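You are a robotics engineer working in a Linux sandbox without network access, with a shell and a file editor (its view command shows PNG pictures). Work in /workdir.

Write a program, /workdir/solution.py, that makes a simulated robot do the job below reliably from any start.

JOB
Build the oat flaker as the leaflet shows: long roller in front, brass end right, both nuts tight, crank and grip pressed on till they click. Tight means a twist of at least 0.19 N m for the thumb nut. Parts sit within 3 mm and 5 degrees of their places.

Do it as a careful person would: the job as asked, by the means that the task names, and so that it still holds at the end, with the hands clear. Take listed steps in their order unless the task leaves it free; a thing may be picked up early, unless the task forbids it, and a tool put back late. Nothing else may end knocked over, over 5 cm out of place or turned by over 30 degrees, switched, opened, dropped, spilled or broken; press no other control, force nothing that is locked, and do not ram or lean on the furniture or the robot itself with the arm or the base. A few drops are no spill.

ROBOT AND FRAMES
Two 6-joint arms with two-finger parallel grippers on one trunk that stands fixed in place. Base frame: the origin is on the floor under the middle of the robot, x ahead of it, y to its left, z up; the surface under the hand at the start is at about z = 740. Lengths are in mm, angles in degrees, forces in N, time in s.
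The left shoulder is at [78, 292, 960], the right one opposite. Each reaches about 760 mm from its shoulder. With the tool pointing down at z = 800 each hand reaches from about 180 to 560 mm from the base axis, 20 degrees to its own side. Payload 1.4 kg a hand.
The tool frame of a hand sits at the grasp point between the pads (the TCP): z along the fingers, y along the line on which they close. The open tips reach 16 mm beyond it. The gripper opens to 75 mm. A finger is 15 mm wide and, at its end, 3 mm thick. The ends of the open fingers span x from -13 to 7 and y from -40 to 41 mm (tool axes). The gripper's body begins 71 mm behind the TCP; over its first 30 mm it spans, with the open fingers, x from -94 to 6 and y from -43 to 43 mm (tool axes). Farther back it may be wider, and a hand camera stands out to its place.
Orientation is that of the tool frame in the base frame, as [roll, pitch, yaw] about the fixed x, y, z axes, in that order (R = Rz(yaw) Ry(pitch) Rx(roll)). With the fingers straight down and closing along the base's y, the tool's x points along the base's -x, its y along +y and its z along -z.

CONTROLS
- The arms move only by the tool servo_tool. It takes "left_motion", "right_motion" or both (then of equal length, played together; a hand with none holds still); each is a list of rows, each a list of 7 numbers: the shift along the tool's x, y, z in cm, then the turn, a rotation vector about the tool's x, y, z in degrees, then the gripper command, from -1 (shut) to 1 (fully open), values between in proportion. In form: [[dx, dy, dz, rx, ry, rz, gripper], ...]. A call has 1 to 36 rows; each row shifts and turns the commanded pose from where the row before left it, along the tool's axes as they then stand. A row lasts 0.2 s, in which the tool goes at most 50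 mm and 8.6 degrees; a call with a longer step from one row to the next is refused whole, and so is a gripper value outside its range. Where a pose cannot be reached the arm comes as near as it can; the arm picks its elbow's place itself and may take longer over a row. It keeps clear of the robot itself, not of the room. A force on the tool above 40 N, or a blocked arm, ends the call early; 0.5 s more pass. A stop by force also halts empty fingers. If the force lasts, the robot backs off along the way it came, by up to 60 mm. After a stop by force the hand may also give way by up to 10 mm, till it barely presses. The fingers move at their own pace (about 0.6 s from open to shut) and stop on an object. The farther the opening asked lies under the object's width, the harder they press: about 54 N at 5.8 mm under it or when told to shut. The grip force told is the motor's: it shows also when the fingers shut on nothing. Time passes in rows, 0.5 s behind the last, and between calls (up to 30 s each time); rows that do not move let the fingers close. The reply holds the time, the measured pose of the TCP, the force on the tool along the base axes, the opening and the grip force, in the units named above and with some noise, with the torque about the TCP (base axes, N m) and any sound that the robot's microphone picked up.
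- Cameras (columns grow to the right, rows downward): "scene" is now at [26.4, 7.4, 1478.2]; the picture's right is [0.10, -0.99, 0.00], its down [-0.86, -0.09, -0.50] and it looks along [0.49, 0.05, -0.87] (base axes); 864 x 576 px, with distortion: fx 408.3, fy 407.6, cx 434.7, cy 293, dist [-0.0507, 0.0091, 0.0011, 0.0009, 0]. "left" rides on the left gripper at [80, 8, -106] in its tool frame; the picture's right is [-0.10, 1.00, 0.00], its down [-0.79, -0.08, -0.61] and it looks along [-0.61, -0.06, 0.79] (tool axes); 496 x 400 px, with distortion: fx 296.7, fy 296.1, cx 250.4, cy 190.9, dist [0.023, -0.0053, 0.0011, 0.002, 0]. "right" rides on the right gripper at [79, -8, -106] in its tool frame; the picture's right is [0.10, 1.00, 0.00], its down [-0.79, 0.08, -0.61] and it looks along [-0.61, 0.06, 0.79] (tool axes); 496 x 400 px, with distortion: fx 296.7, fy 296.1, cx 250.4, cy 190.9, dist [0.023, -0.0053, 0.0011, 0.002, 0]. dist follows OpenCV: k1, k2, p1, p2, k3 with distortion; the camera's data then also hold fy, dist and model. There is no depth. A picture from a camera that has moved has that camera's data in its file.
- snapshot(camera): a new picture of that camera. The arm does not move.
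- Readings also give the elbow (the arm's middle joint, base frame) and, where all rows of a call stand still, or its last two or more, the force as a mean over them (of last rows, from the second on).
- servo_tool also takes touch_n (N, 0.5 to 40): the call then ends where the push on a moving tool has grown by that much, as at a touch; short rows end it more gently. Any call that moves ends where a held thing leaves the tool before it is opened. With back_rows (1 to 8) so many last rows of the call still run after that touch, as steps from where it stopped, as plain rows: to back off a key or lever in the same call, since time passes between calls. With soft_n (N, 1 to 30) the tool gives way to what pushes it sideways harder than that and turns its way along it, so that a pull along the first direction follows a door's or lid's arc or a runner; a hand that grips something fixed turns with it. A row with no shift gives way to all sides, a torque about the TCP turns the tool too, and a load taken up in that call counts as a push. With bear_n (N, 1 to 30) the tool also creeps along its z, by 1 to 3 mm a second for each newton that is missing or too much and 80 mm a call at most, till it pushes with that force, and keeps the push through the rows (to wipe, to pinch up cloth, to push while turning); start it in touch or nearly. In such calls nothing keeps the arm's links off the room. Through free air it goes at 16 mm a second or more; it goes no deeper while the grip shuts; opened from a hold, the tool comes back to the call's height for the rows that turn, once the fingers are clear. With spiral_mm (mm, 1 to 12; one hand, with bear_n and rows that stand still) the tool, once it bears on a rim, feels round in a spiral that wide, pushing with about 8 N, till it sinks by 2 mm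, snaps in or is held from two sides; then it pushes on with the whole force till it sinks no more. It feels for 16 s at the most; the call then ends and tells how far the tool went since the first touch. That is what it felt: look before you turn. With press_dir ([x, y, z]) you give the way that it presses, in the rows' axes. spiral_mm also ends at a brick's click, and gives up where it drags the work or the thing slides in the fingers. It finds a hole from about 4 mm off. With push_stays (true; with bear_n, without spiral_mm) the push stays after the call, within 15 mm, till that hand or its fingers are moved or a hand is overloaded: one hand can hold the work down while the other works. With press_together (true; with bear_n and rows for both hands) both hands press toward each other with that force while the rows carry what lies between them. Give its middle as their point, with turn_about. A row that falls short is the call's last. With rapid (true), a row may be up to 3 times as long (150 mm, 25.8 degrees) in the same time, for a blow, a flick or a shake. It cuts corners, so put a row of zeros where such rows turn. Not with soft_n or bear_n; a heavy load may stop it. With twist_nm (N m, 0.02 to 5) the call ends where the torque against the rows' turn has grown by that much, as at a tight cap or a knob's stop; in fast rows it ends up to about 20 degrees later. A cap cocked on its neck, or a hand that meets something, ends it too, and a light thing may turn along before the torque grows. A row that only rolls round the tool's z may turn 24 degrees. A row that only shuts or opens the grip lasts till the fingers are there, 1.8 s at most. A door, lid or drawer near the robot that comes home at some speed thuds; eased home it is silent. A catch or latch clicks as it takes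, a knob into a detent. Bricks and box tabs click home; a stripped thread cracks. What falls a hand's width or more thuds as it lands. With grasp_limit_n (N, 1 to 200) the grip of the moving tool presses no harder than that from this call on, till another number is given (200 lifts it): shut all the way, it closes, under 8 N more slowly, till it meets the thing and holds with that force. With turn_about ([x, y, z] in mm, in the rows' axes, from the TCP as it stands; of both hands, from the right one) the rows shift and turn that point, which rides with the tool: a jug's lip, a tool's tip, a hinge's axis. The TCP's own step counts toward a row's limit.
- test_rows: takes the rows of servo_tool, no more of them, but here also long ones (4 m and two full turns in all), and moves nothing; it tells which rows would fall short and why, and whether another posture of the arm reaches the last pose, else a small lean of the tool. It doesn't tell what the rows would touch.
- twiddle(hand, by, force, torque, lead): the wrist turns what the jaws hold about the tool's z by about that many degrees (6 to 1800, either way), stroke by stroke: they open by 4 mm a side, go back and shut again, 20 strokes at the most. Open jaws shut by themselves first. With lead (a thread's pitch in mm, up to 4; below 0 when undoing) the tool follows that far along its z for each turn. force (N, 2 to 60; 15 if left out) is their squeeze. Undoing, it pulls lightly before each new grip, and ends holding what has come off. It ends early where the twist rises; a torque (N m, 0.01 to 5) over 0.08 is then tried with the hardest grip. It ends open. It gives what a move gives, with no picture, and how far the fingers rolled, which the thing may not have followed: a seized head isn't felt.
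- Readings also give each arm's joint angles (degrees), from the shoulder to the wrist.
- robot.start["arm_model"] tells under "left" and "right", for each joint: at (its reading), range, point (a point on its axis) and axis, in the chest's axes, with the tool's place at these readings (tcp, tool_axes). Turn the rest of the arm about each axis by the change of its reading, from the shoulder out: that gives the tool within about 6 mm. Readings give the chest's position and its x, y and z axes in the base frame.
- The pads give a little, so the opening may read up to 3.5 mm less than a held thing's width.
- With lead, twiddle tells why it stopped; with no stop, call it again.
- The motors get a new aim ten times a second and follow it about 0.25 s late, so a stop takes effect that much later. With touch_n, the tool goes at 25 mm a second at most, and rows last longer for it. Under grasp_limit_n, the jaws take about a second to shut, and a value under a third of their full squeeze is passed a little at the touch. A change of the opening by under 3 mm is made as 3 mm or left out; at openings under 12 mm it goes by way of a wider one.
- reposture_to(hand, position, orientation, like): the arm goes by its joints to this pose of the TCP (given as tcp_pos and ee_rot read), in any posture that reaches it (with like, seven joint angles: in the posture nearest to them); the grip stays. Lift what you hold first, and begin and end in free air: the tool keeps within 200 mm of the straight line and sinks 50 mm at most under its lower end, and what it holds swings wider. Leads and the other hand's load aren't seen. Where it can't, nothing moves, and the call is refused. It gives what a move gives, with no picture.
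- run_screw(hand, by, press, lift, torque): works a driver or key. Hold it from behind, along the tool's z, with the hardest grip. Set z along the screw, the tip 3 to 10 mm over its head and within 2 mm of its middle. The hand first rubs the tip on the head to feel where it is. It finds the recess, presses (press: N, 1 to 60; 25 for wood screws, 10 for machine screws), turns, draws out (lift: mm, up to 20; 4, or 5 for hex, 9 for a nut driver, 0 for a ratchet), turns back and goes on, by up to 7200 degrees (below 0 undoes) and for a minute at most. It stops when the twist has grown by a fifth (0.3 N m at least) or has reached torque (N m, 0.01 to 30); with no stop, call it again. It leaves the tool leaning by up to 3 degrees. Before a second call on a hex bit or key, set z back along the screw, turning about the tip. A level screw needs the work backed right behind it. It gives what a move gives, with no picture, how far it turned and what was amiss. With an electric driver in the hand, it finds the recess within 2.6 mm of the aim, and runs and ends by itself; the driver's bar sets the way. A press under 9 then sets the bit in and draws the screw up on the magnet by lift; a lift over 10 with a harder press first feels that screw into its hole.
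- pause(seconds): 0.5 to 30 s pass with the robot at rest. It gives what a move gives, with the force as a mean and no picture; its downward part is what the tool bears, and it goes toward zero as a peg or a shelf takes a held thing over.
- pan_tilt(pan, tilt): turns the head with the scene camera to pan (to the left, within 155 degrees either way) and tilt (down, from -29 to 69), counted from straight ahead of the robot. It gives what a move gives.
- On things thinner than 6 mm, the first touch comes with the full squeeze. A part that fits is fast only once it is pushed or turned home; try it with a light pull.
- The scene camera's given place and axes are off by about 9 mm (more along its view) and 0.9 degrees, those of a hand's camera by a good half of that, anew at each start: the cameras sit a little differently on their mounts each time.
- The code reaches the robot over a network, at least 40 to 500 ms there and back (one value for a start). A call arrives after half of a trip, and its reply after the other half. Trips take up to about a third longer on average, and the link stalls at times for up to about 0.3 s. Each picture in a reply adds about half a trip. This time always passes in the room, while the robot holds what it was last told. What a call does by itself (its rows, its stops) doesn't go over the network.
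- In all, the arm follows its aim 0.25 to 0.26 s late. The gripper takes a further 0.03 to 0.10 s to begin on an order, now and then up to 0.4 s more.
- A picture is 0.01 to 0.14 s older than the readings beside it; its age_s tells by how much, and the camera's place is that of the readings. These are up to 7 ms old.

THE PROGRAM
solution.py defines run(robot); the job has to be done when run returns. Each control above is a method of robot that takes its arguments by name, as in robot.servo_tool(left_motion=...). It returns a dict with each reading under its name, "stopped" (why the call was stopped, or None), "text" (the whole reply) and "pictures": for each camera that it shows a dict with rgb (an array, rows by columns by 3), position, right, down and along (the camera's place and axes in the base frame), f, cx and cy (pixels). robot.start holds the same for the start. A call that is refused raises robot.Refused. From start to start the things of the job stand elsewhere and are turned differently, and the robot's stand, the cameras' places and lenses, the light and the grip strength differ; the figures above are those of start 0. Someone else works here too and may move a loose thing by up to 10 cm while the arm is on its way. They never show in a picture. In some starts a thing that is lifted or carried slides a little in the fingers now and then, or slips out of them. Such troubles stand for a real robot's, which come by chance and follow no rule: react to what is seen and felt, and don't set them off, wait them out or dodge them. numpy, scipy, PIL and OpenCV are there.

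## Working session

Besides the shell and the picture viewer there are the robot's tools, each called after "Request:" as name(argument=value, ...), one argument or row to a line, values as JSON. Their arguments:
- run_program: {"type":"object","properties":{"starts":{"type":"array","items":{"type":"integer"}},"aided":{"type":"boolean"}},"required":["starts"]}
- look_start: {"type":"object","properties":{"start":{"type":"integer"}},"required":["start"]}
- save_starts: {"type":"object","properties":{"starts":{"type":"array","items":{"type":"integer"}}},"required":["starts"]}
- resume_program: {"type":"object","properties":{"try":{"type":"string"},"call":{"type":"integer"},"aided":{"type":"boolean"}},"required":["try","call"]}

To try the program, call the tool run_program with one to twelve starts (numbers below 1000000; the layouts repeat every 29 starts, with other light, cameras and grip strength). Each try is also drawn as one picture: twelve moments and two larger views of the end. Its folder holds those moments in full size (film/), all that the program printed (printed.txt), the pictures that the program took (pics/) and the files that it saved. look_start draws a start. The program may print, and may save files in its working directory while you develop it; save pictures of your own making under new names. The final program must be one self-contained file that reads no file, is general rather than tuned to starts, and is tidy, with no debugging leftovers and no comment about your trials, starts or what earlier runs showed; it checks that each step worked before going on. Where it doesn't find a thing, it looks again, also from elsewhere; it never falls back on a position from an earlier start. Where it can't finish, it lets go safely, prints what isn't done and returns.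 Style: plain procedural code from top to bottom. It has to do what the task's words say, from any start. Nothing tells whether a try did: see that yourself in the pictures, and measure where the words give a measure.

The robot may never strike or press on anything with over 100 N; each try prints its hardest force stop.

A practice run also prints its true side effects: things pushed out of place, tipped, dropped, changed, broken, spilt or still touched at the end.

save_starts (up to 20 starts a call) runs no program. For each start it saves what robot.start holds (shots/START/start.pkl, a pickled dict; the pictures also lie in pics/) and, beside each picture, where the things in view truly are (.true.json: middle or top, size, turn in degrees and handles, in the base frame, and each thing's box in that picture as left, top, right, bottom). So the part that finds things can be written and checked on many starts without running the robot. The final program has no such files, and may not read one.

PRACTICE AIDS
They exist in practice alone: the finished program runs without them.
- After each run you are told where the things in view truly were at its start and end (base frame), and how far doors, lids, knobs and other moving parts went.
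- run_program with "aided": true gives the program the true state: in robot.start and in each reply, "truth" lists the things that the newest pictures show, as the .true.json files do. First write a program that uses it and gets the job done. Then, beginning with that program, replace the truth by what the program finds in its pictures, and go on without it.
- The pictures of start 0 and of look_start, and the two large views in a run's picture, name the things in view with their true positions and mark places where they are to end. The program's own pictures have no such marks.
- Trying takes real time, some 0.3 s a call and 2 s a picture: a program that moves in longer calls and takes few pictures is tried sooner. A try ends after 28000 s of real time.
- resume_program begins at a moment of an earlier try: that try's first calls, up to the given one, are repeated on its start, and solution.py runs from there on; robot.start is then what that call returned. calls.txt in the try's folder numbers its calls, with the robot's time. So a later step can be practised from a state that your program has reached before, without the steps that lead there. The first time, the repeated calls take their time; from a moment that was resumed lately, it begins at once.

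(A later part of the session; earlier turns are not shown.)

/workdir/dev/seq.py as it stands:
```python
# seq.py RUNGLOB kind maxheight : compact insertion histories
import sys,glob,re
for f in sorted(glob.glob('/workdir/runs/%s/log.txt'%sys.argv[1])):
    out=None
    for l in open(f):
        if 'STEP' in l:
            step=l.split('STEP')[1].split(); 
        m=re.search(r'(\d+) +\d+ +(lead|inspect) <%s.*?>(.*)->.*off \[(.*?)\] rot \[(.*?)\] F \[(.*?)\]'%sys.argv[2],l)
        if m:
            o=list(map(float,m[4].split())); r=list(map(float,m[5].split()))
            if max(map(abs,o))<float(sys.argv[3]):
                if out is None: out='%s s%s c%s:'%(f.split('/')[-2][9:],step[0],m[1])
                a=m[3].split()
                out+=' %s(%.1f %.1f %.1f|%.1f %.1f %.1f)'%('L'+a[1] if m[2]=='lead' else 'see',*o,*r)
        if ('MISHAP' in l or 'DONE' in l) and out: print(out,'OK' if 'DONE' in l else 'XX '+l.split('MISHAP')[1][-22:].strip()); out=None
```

```bash
cd /workdir; for k in short long; do python3 dev/seq.py '020*' $k 43| sed 's/|[^)]*)/)/g' | cut -c1-300; done; echo; python3 dev/seq.py '020*' keeper 38 | cut -c1-400; echo;  python3 dev/seq.py '020*' deck 27 | cut -c1-400
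```

```text
0 s7 c345: see(0.4 -1.7 42.4) see(0.6 0.0 38.7) L0(-1.1 0.1 31.7) L2.0(-1.8 0.1 15.2) L2.0(-1.6 0.3 -0.2) OK
12 s7 c359: see(-0.0 -0.4 39.4) L0(0.4 -0.1 33.3) L2.0(0.2 -0.8 17.3) L2.0(-2.0 -0.3 0.3) OK
20 s7 c365: see(-0.2 -0.7 40.3) L0(-0.1 -0.8 33.6) L3.5(-2.3 -7.2 21.8) L2.0(-1.6 -0.4 0.1) OK
6 s7 c381: see(0.4 -0.3 40.3) L0(-0.4 -0.4 32.0) L2.0(-0.6 -0.4 17.4) L2.0(-2.5 -0.3 0.4) OK
0 s8 c371: see(-0.7 -1.7 39.9) see(0.2 -1.6 38.4) see(1.1 -0.7 40.1) see(1.1 -0.9 39.8) L0(0.6 0.4 32.2) L2.0(-0.2 0.5 17.0) L2.0(-0.6 1.7 0.4) OK
12 s8 c383: see(-0.1 1.2 40.8) see(1.8 -1.3 40.1) see(0.4 -1.0 39.9) L0(-0.0 0.2 32.8) L2.0(0.6 -0.1 19.6) L2.0(-0.9 -0.1 1.2) OK
20 s8 c388: see(-1.5 -0.5 39.8) see(-0.1 -0.7 38.6) L0(1.1 -0.1 32.9) L2.0(-0.2 -0.0 17.5) L2.0(-0.3 -0.3 -0.2) OK
6 s8 c404: see(0.2 0.2 39.3) L0(-0.0 0.5 32.1) L2.0(0.3 0.0 17.7) L2.0(-1.5 0.7 0.6) OK

0 s9 c402: see(-0.4 -0.4 36.3|0.1 0.2 -0.0) L0(-0.3 0.4 30.6|0.1 0.1 0.1) L3.5(-0.4 -1.0 23.2|-0.6 0.4 -0.1) L2.0(-0.1 1.0 19.7|0.7 0.1 -0.3) L4.5(-1.3 -0.2 10.5|-0.4 0.4 0.2) L2.0(-0.6 0.4 0.1|0.2 0.2 -0.2) OK
0 s10 c446: see(0.4 -0.2 33.7|0.1 0.3 -0.1) L0(0.9 1.5 30.8|0.2 -0.4 -0.1) L3.5(0.7 -1.7 21.2|-0.9 0.2 0.1) L2.0(-0.9 0.1 8.4|-0.4 0.2 -0.2) L2.0(-0.4 0.1 0.1|-0.1 -0.0 -0.0) OK
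12 s9 c411: see(1.0 0.1 35.7|0.2 0.0 -0.1) L0(1.3 1.5 30.9|0.3 -0.1 -0.1) L3.5(0.1 0.4 23.6|-0.1 0.3 -0.0) L2.0(-0.6 1.1 7.5|0.0 0.1 0.1) L2.0(0.2 0.8 -0.2|0.2 -0.2 -0.1) OK
20 s9 c415: see(0.9 0.3 36.1|0.3 -0.1 0.1) L0(1.8 2.2 31.1|0.7 -0.2 -0.1) L3.5(-0.3 0.5 22.0|-0.6 0.0 0.3) L2.0(-0.1 0.9 8.6|-0.1 0.2 0.4) L2.0(1.1 1.4 1.9|0.4 -0.1 0.2) L0.(0.2 2.0 2.2|0.4 -0.1 0.2) L4.5(-1.1 1.6 1.1|0.3 0.5 -0.1) see(-0.1 1.1 2.3|0.3 0.4 -0.2) OK
20 s10 c459: see(-0.6 -1.2 32.8|-0.2 -0.1 -0.1) see(0.3 0.3 35.3|0.1 -0.1 0.4) L0(0.2 -0.0 28.4|0.4 -0.1 0.2) L2.0(-0.8 0.2 6.4|0.1 0.3 -0.1) L2.0(-1.1 0.5 0.4|0.2 0.1 -0.1) OK
6 s9 c428: see(0.6 -0.6 36.3|-0.1 -0.1 -0.1) L0(-0.1 0.2 27.9|0.0 -0.1 -0.2) L2.0(-0.3 -0.2 8.5|-0.2 0.1 0.1) L2.0(-0.5 -0.1 -0.2|-0.2 0.0 -0.1) OK
6 s10 c451: see(0.7 -1.4 36.4|0.0 -0.3 -0.2) see(0.9 -0.9 36.1|-0.5 -0.2 -0.2) see(-1.2 -0.0 35.7|-0.1 0.1 0.1) see(0.4 -0.9 35.8|0.0 -0.0 -0.1) L0(1.2 0.3 29.9|0.2 -0.2 -0.0) L3.5(0.7 -1.1 21.7|-0.6 0.2 0.3) L2.0(-0.4 0.4 7.9|-0.3 0.2 0.2) L2.0(0.8 -0.5 -0.1|-0.2 -0.1 0.1) OK

0 s11 c485: see(-0.4 -2.2 21.2|-0.2 -0.2 0.2) see(0.6 0.1 24.7|0.0 -0.0 0.0) L0(0.9 0.3 18.2|0.1 0.0 -0.0) L3.5(0.1 -1.3 8.5|-0.9 -0.7 -0.0) L2.0(0.5 0.6 0.2|-0.3 -0.1 0.0) OK
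12 s11 c454: see(-0.9 0.2 22.3|0.1 -0.0 -0.2) L0(-0.8 1.0 19.8|0.1 0.1 0.0) L3.5(0.9 -0.6 7.4|-0.7 -0.8 -0.0) L2.0(-0.2 0.4 0.5|-0.4 0.0 0.0) XX not sit in its place
12 s11 c479: see(-2.3 -3.4 21.3|-0.5 0.6 0.1) see(0.3 0.6 24.7|0.1 -0.0 -0.0) L0(0.4 0.4 18.8|0.3 -0.1 -0.0) L3.5(-1.2 0.5 13.0|-0.0 0.2 0.3) L2.0(-1.6 0.8 8.1|0.8 -0.0 -0.1) L4.5(-2.5 0.9 0.3|0.2 0.1 0.1) XX not sit in its place
12 s11 c506: see(-0.2 1.0 23.9|0.1 -0.2 -0.3) L0(1.4 0.1 19.4|0.3 -0.4 -0.0) L3.5(-0.6 0.5 13.0|0.2 0.3 0.1) L2.0(-0.1 0.9 0.6|0.5 -0.1 0.2) XX not sit in its place
20 s11 c488: see(0.2 -0.2 25.3|-0.1 0.1 0.1) L0(-1.5 0.9 18.7|0.1 0.4 0.1) L3.5(0.7 -0.6 9.0|-0.6 -0.3 0.2) L2.0(-0.5 0.8 0.2|-0.2 0.1 0.3) OK
6 s11 c482: see(0.5 -0.4 23.0|0.2 0.1 -0.0) L0(0.2 0.2 17.4|0.1 0.2 0.0) L2.0(0.6 1.1 -0.1|-0.2 -0.1 0.1) OK
```

```bash
cd /workdir && wc -l src/*.py && ls dev runs | head -100
```

```text
   164 src/a_geom.py
    49 src/b_model.py
    75 src/c_arm.py
   104 src/c_parts.py
   158 src/d_belief.py
   220 src/e_vision.py
   252 src/f_find.py
   236 src/g_move.py
   193 src/h_plan.py
   133 src/i_look.py
   289 src/j_handle.py
   129 src/k_base.py
   262 src/l_job.py
  2264 total
dev:
a5.py
after_g.py
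after_k.py
after_survey.py
all.sh
base.py
basefit.py
basefit2.py
best.py
build.py
cl.py
crop.py
dims.py
ds.py
e1.py
e2.py
e3.py
e4.py
e5.py
ed.py
ehead.py
fake.py
fake2.py
fing.py
fing2.py
geo.py
kin.py
kin2.py
lay.py
lens.py
lg.sh
lib0.py
models.py
mont.py
off.py
ov.py
par.pkl
pm.py
pm2.py
seq.py
states
t.py
t1.py
t2.py
t3.py
trace.txt
wrap.py

runs:
003_start18
004_start10
005_start10
006_start1
006_start11
006_start24
007_start18
008_start0
008_start2
008_start9
009_start0
009_start24
010_start0
011_start0
011_start2
012_start0
013_start1
013_start10
013_start11
013_start12
013_start13
013_start3
013_start4
013_start5
013_start6
013_start7
013_start8
013_start9
014_start0
015_start0
016_start0
017_start0
018_start0
019_start0
020_start0
020_start1
020_start12
020_start20
020_start22
020_start23
020_start6
020_start9
```

```bash
cd /workdir && cat src/l_job.py
```

```text
# ------------------------------------------------------------------ the steps of the leaflet

def spare(kind):
    return [name for name, thing in things.items() if thing["kind"] == kind and thing["found"] and not thing["placed"]]


def seated_at(kind, pose):
    """The part of a kind that has been placed at a pose on the base."""
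    placed = [name for name, thing in things.items() if thing["kind"] == kind and thing["placed"]]
    return min(placed, key=lambda name: gap(where(name), where("base") @ pose)[0])


def mount(robot, kind, host, seat, gates, out=Z, **wishes):
    """Fetches a part and sets it into its seat on the host."""
    name, hold = fetch(robot, spare(kind), where(host) @ seat, where(host)[:3, :3] @ out * (gates[0] + 22), fine=True, **wishes)
    fit = seat_for(name, hold, host, seat, out)
    insert(robot, fit, gates)
    let_go(robot, name, hold, host)
    check_seated(robot, fit, seat)


def mount_bearing(robot, side, back):
    mount(robot, "bearing", seated_at("cheek", shift(45 * side)), shift(0, 18.6 * back, 75.4), [30])


def twiddle(robot, hand, **options):
    reply = robot.twiddle(hand=hand, **options)
    note_reply(reply)
    arm = arms[hand]
    arm.update(aim=chain(hand, joints_for(hand, arm["reading"]) + arm["trail"])[-1], opening=arm["width"])
    return reply


def screw_nut(robot, side):
    """Sets a nut on its rod and turns it down till it is tight."""
    seat = shift(45 * side, 0, 137.9)
    name, hold = fetch(robot, spare("nut"), where("base") @ seat, 35 * Z, fine=True, axial=True)
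    fit, hand = seat_for(name, hold, "base", seat, Z), hold["hand"]
    bring(robot, fit, 10)
    line_up(robot, fit, 14)
    lead(robot, fit, np.array([13, 12, 11, 10, 9, 8, 7, 7]), 0, 0)
    lead(robot, fit, [7] * 16, 3, 0.4)
    lead(robot, fit, [height_of(fit)] * 4, 2, 0)
    grasp = inv(things[name]["local"])
    attach(name, "base")
    arms[hand].update(holds=None, span=0.0, exit=outside(hold, where(hand)))
    for k in range(7):
        reply = twiddle(robot, hand, by=360, force=15, torque=0.3, lead=1.5)
        view = look(robot, hand)
        track(view, name, name, spread((0.3, 0.3, 1.5), (0.5, 0.5, 0.1)), EYE)
        confirm(view, ["deck"])
        log("NUT", tw(inv(seat) @ things[name]["local"]), "tool", tw(inv(where(name) @ grasp) @ where(hand)), arms[hand]["width"])
        if "no stop" not in reply["text"] and ("twist" in reply["text"] or "tight" in reply["text"]) and height_of(fit) < 2.5:
            break
        T = shift(*apply(where(name), grasp[:3, 3]) - where(hand)[:3, 3]) @ where(hand)
        settle(robot, hand, T)
    set_opening(robot, hand, hold["opening"])
    glide(robot, hand, shift(z=45) @ where(hand), 10)
    arms[hand]["exit"] = None
    note_trail(hand)
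    log("TRAIL", arms[hand]["trail"] * 10)
    check_seated(robot, fit, seat)


def press_pose(hand, name, point, way, stroke):
    """The pose in which shut fingertips lie on a point of a part, to push it along a way with the least strain on the wrist."""
    poses = np.array([frame(point, np.cross(Z, way), way) @ turn(1, dip) @ turn(0, swing) @ turn(2, roll) @ shift(-0.6, 0, -16)
                      for dip in range(0, 50, 10) for swing in range(-30, 31, 15) for roll in range(0, 360, 30)])
    strain = [np.linalg.norm(lead_for(hand, T, point, way)[3:]) for T in poses]
    cost = pose_cost(hand, poses, 0, (-30 * way, stroke * way)) + 4 * np.array(strain) + 4 * (1 - poses[:, :3, 2] @ way)
    worlds = surroundings(hand, (), PARKED[OTHER[hand]]), surroundings(hand, (name, things[name]["parent"]), PARKED[OTHER[hand]])
    for k, in ranked(cost, 200):
        if all(room(robot_shapes(hand, shift(*way * ahead) @ poses[k], 0), worlds[int(ahead > 0)], 6) >= 6 for ahead in (-30, -12, stroke + 3)):
            return poses[k]
    return None


def find_swing(robot):
    """Looks how far the crank has swung about its shaft."""
    view = look_at(robot, "right", apply(where("base"), (105, -5, 75)), 240, 35)
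    track_loose(view, "base")
    hub, fits, cov = shift(*things["crank"]["local"][:3, 3]), [], belief["cov"]
    for angle in range(-30, 106, 15):
        belief["cov"] = cov.copy()
        put("crank", "long", hub @ turn(0, angle), spread((2, 0.4, 0.4), (6, 1.5, 1.5)))
        fits.append((judged(view, "crank", covers_for(view, "crank")), things["crank"]["local"], belief["cov"]))
    fit, things["crank"]["local"], belief["cov"] = max(fits, key=lambda found: found[0]["merit"])
    if fit["merit"] < 0.42:
        raise Mishap("the crank is not on its shaft")
    take_fit(fit, fit["slope"])
    log("SWING", fit["merit"], tw(inv(where("base")) @ where("crank")))


def press_home(robot, fit, face):
    """Presses on the outer face of a part with shut fingertips, ever harder, till it clicks."""
    hand, name, way = "right", fit["name"], inward(fit)
    T = press_pose(hand, name, apply(where(name), face), way, max(height_of(fit), 0))
    if T is None:
        raise Mishap("there is no room to press the %s on" % name)
    log("PRESS POSE", inv(where("base"))[:3, :3] @ T[:3, 2] * 10, joints_for(hand, T), lead_for(hand, T, apply(where(name), face), 25 * way))
    T[:3, 3] -= apply(where(name), face)
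    travel(robot, hand, shift(*apply(where(name), face) - 30 * way) @ T, 0)
    arms[hand].update(hold=dict(opening=0), exit=where(hand))
    for before in (14, 7):
        view = look(robot, hand)
        track_loose(view, "base")
        track(view, name, name, spread((1, 0.3, 0.3), 0.5), EYE)
        settle(robot, hand, shift(*apply(where(name), face) - before * way) @ T)
    point, clicks = apply(where(name), face), belief["clicks"]
    log("HEIGHT", height_of(fit), "F0", arms[hand]["force"])
    T = shift(*point) @ T
    glide(robot, hand, shift(*way) @ T, 3)
    ahead = 0
    for force in range(3, 31, 3):
        ahead = max(ahead, (where(hand) - T)[:3, 3] @ way)
        there = shift(*way * ahead) @ T
        play_joints(robot, {hand: [joint_aim(hand, there) + lead_for(hand, there, point + way * ahead, (force - less) * way) for less in (2, 1, 0, 0)]})
        log("PRESS", force, inv(where("base"))[:3, :3] @ (where(hand) - T)[:3, 3], tw(inv(T) @ where(hand))[3:], inv(where("base"))[:3, :3] @ arms[hand]["force"], belief["clicks"] - clicks)
        if belief["clicks"] > clicks or ahead > height_of(fit) + 10:
            break
    relax(robot, hand)
    log("RELAXED", inv(where("base"))[:3, :3] @ (where(hand) - T)[:3, 3])
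    glide(robot, hand, arms[hand]["exit"], 6)
    view = look(robot, hand)
    loosen("long", spread((1, 0.1, 0.1), 0.1))
    track_loose(view, "base")
    track(view, name, name, spread((4, 0.3, 0.3), (3, 1, 1)), EYE)
    log("AFTER", tw(inv(where("base")) @ where(name)), "long", tw(inv(where("base")) @ where("long")))


def slip_on(robot, name, host, seat, gate, likes=None):
    """Fetches a part and slips it onto its pin as far as it goes lightly."""
    name, hold = fetch(robot, [name], where(host) @ seat, where(host)[:3, 0] * (gate + 22), fine=True, likes=likes)
    fit = seat_for(name, hold, host, seat, X)
    log("LIKE", tw(hold["like"]), "tool", inv(where("base"))[:3, :3] @ (hold["pose"] @ inv(things[name]["local"]))[:3, 2] * 10)
    bring(robot, fit, gate)
    enter(robot, fit, gate)
    for force in (2, 4, 6):
        lead(robot, fit, np.linspace(height_of(fit), max(0, height_of(fit) - 5), 14), force, 0.5)
    relax(robot, fit["hand"])
    inspect(robot, fit)
    let_go(robot, name, hold, host)
    return fit


def mount_crank(robot):
    clear(robot, CRANK_ROOM, where("base"), "crank")
    regauge("long", nearest_alike(PARTS["long"], where("long"), where("base")))
    loosen("long", spread((1.2, 0.1, 0.1), 0.1))
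    fit = slip_on(robot, "crank", "long", shift(86), 12, np.array([turn(0, angle) for angle in range(0, 91, 15)]))
    find_swing(robot)
    press_home(robot, fit, (15.4, 0, 0))
    find_swing(robot)
    things["crank"]["placed"] = True


def find_bore(robot):
    """Looks at one end of the grip to tell which end has the bore."""
    point = middle_of("grip")
    hand = nearest_hand(point)
    aside = (heading(where("grip")[:3, 0]) - heading(point - shoulder(hand)[:3, 3]) + 90) % 180 - 90
    view = look_at(robot, hand, point, 190, np.clip(aside, -60, 60) * (abs(where("grip")[2, 0]) < 0.5))
    check_place(robot, hand, "grip")
    T = inv(camera_of(view)) @ where("grip")
    end = 47 * (inv(T)[0, 3] > 23)
    middle, rim = (np.median(look_up(view["tone"][None], 0, pixels(view, apply(T, ring(0, (0, 0), radius, end))))[:, 0]) for radius in (2, 7.5))
    log("BORE end", end, "contrast", rim - middle, "eye", inv(T)[:3, 3])
    if (rim - middle > 0.2) == (end > 0):
        regauge("grip", where("grip") @ shift(47) @ turn(2, 180))


def mount_grip(robot):
    find_bore(robot)
    fit = slip_on(robot, "grip", "crank", shift(10.2, 0, -62.7), 17.6)
    press_home(robot, fit, (47, 0, 0))
    things["grip"]["placed"] = True
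    find_swing(robot)


def start_box(robot, seat, short):
    """Sets the box between the cheeks as far as a hand that holds its front wall can go under the deck."""
    seat = shift(y=-short) @ seat
    name, hold = fetch(robot, ["box"], where("base") @ shift(z=3) @ seat, (short - 128) * where("base")[:3, 1], fine=True)
    fit = seat_for(name, hold, "base", shift(z=3) @ seat, -Y)
    insert(robot, fit, [106 - short])
    fit["local"] = shift(y=1.0, z=-1) @ seat
    glide(robot, fit["hand"], tool_over(fit, 0), 1.5)
    let_go(robot, name, hold, "base")
    put(name, "base", seat, spread((0.7, 2, 0.3), (0.3, 0.3, 1)))
    track_loose(look(robot, fit["hand"]), "base")


def slide_box(robot):
    """Starts the box from the front and pushes it to the stop bar with a fingertip on its knob."""
    seat = shift(0, 0.9, 18.7)
    if things["box"]["parent"] != "base":
        start_box(robot, seat, 59.5)
    hand, way, short = nearest_hand(middle_of("base")), where("base")[:3, 1], seat[1, 3] - things["box"]["local"][1, 3]

    def tool(left):
        tip = frame(apply(where("base") @ seat, (0, -70.5 - left, 26)), np.cross(Z, way), way)
        return tip @ turn(1, 50 + 0.3 * left) @ turn(2, 90 * SIDE[hand]) @ shift(-0.6, 0, -16)

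    park(robot, OTHER[hand])
    travel(robot, hand, tool(short + 18), 0)
    arms[hand]["hold"] = dict(opening=0)
    track_loose(look(robot, hand), "base")
    settle(robot, hand, tool(short + 8))
    rows = [joint_aim(hand, tool(left)) for left in np.arange(short + 5, -2, -3)]
    push = lead_for(hand, tool(0), tool(0)[:3, 3], 2.5 * way)
    play_joints(robot, {hand: rows + [rows[-1] + share * push for share in (0.3, 0.6, 1, 1, 0.5, 0)]})
    put("box", "base", shift(y=min(0, apply(inv(where("base")), (where(hand) - tool(0))[:3, 3] + where("base")[:3, 3])[1])) @ seat, spread(1, 0.5))
    glide(robot, hand, tool(25), 6)
    glide(robot, hand, shift(z=50) @ tool(70), 12)
    check_seated(robot, dict(name="box", hand=hand, host="base"), seat)


STEPS = ([("base", place_base)]
         + [("cheek", mount, "cheek", "base", shift(45 * side, 0, 13.2), [136, 5.5]) for side in BOTH]
         + [("bearing", mount_bearing, side, back) for back in (1, -1) for side in BOTH]
         + [("short roller", mount, "short", "base", shift(0, 18.6, 100.2), [36, 22]),
            ("long roller", mount, "long", "base", shift(0, -18.6, 100.2), [36, 22])]
         + [("keeper", mount, "keeper", "base", shift(45 * side, 0, 105.2), [32, 13.3]) for side in BOTH]
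         + [("deck", mount, "deck", "base", shift(0, 0, 130.2), [20.6])]
         + [("nut", screw_nut, side) for side in BOTH]
         + [("crank", mount_crank), ("grip", mount_grip),
            ("hopper", mount, "hopper", "deck", shift(z=1.2), [6.5]),
            ("lid", mount, "lid", "hopper", shift(z=80.5), [7.5]), ("box", slide_box)])


def attempt(robot, label, step, *details):
    """Does a step, starting it anew after a mishap. Returns whether it got done."""
    for _ in range(8):
        try:
            recover(robot)
            step(robot, *details)
            return True
        except (Mishap, robot.Refused) as trouble:
            print("%s: %s" % (label, trouble))
    return False


def withdraw(robot):
    for hand in HANDS:
        park(robot, hand, 75)


def do_step(robot, step, *details):
    refresh(robot)
    step(robot, *details)


def run(robot):
    begin(robot)
    left = list(STEPS)
    if attempt(robot, "finding the parts", survey):
        while left and attempt(robot, left[0][0], do_step, *left[0][1:]):
            left.pop(0)
    attempt(robot, "drawing back", withdraw)
    print("not done: " + ", ".join(step[0] for step in left) if left else "done")
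```

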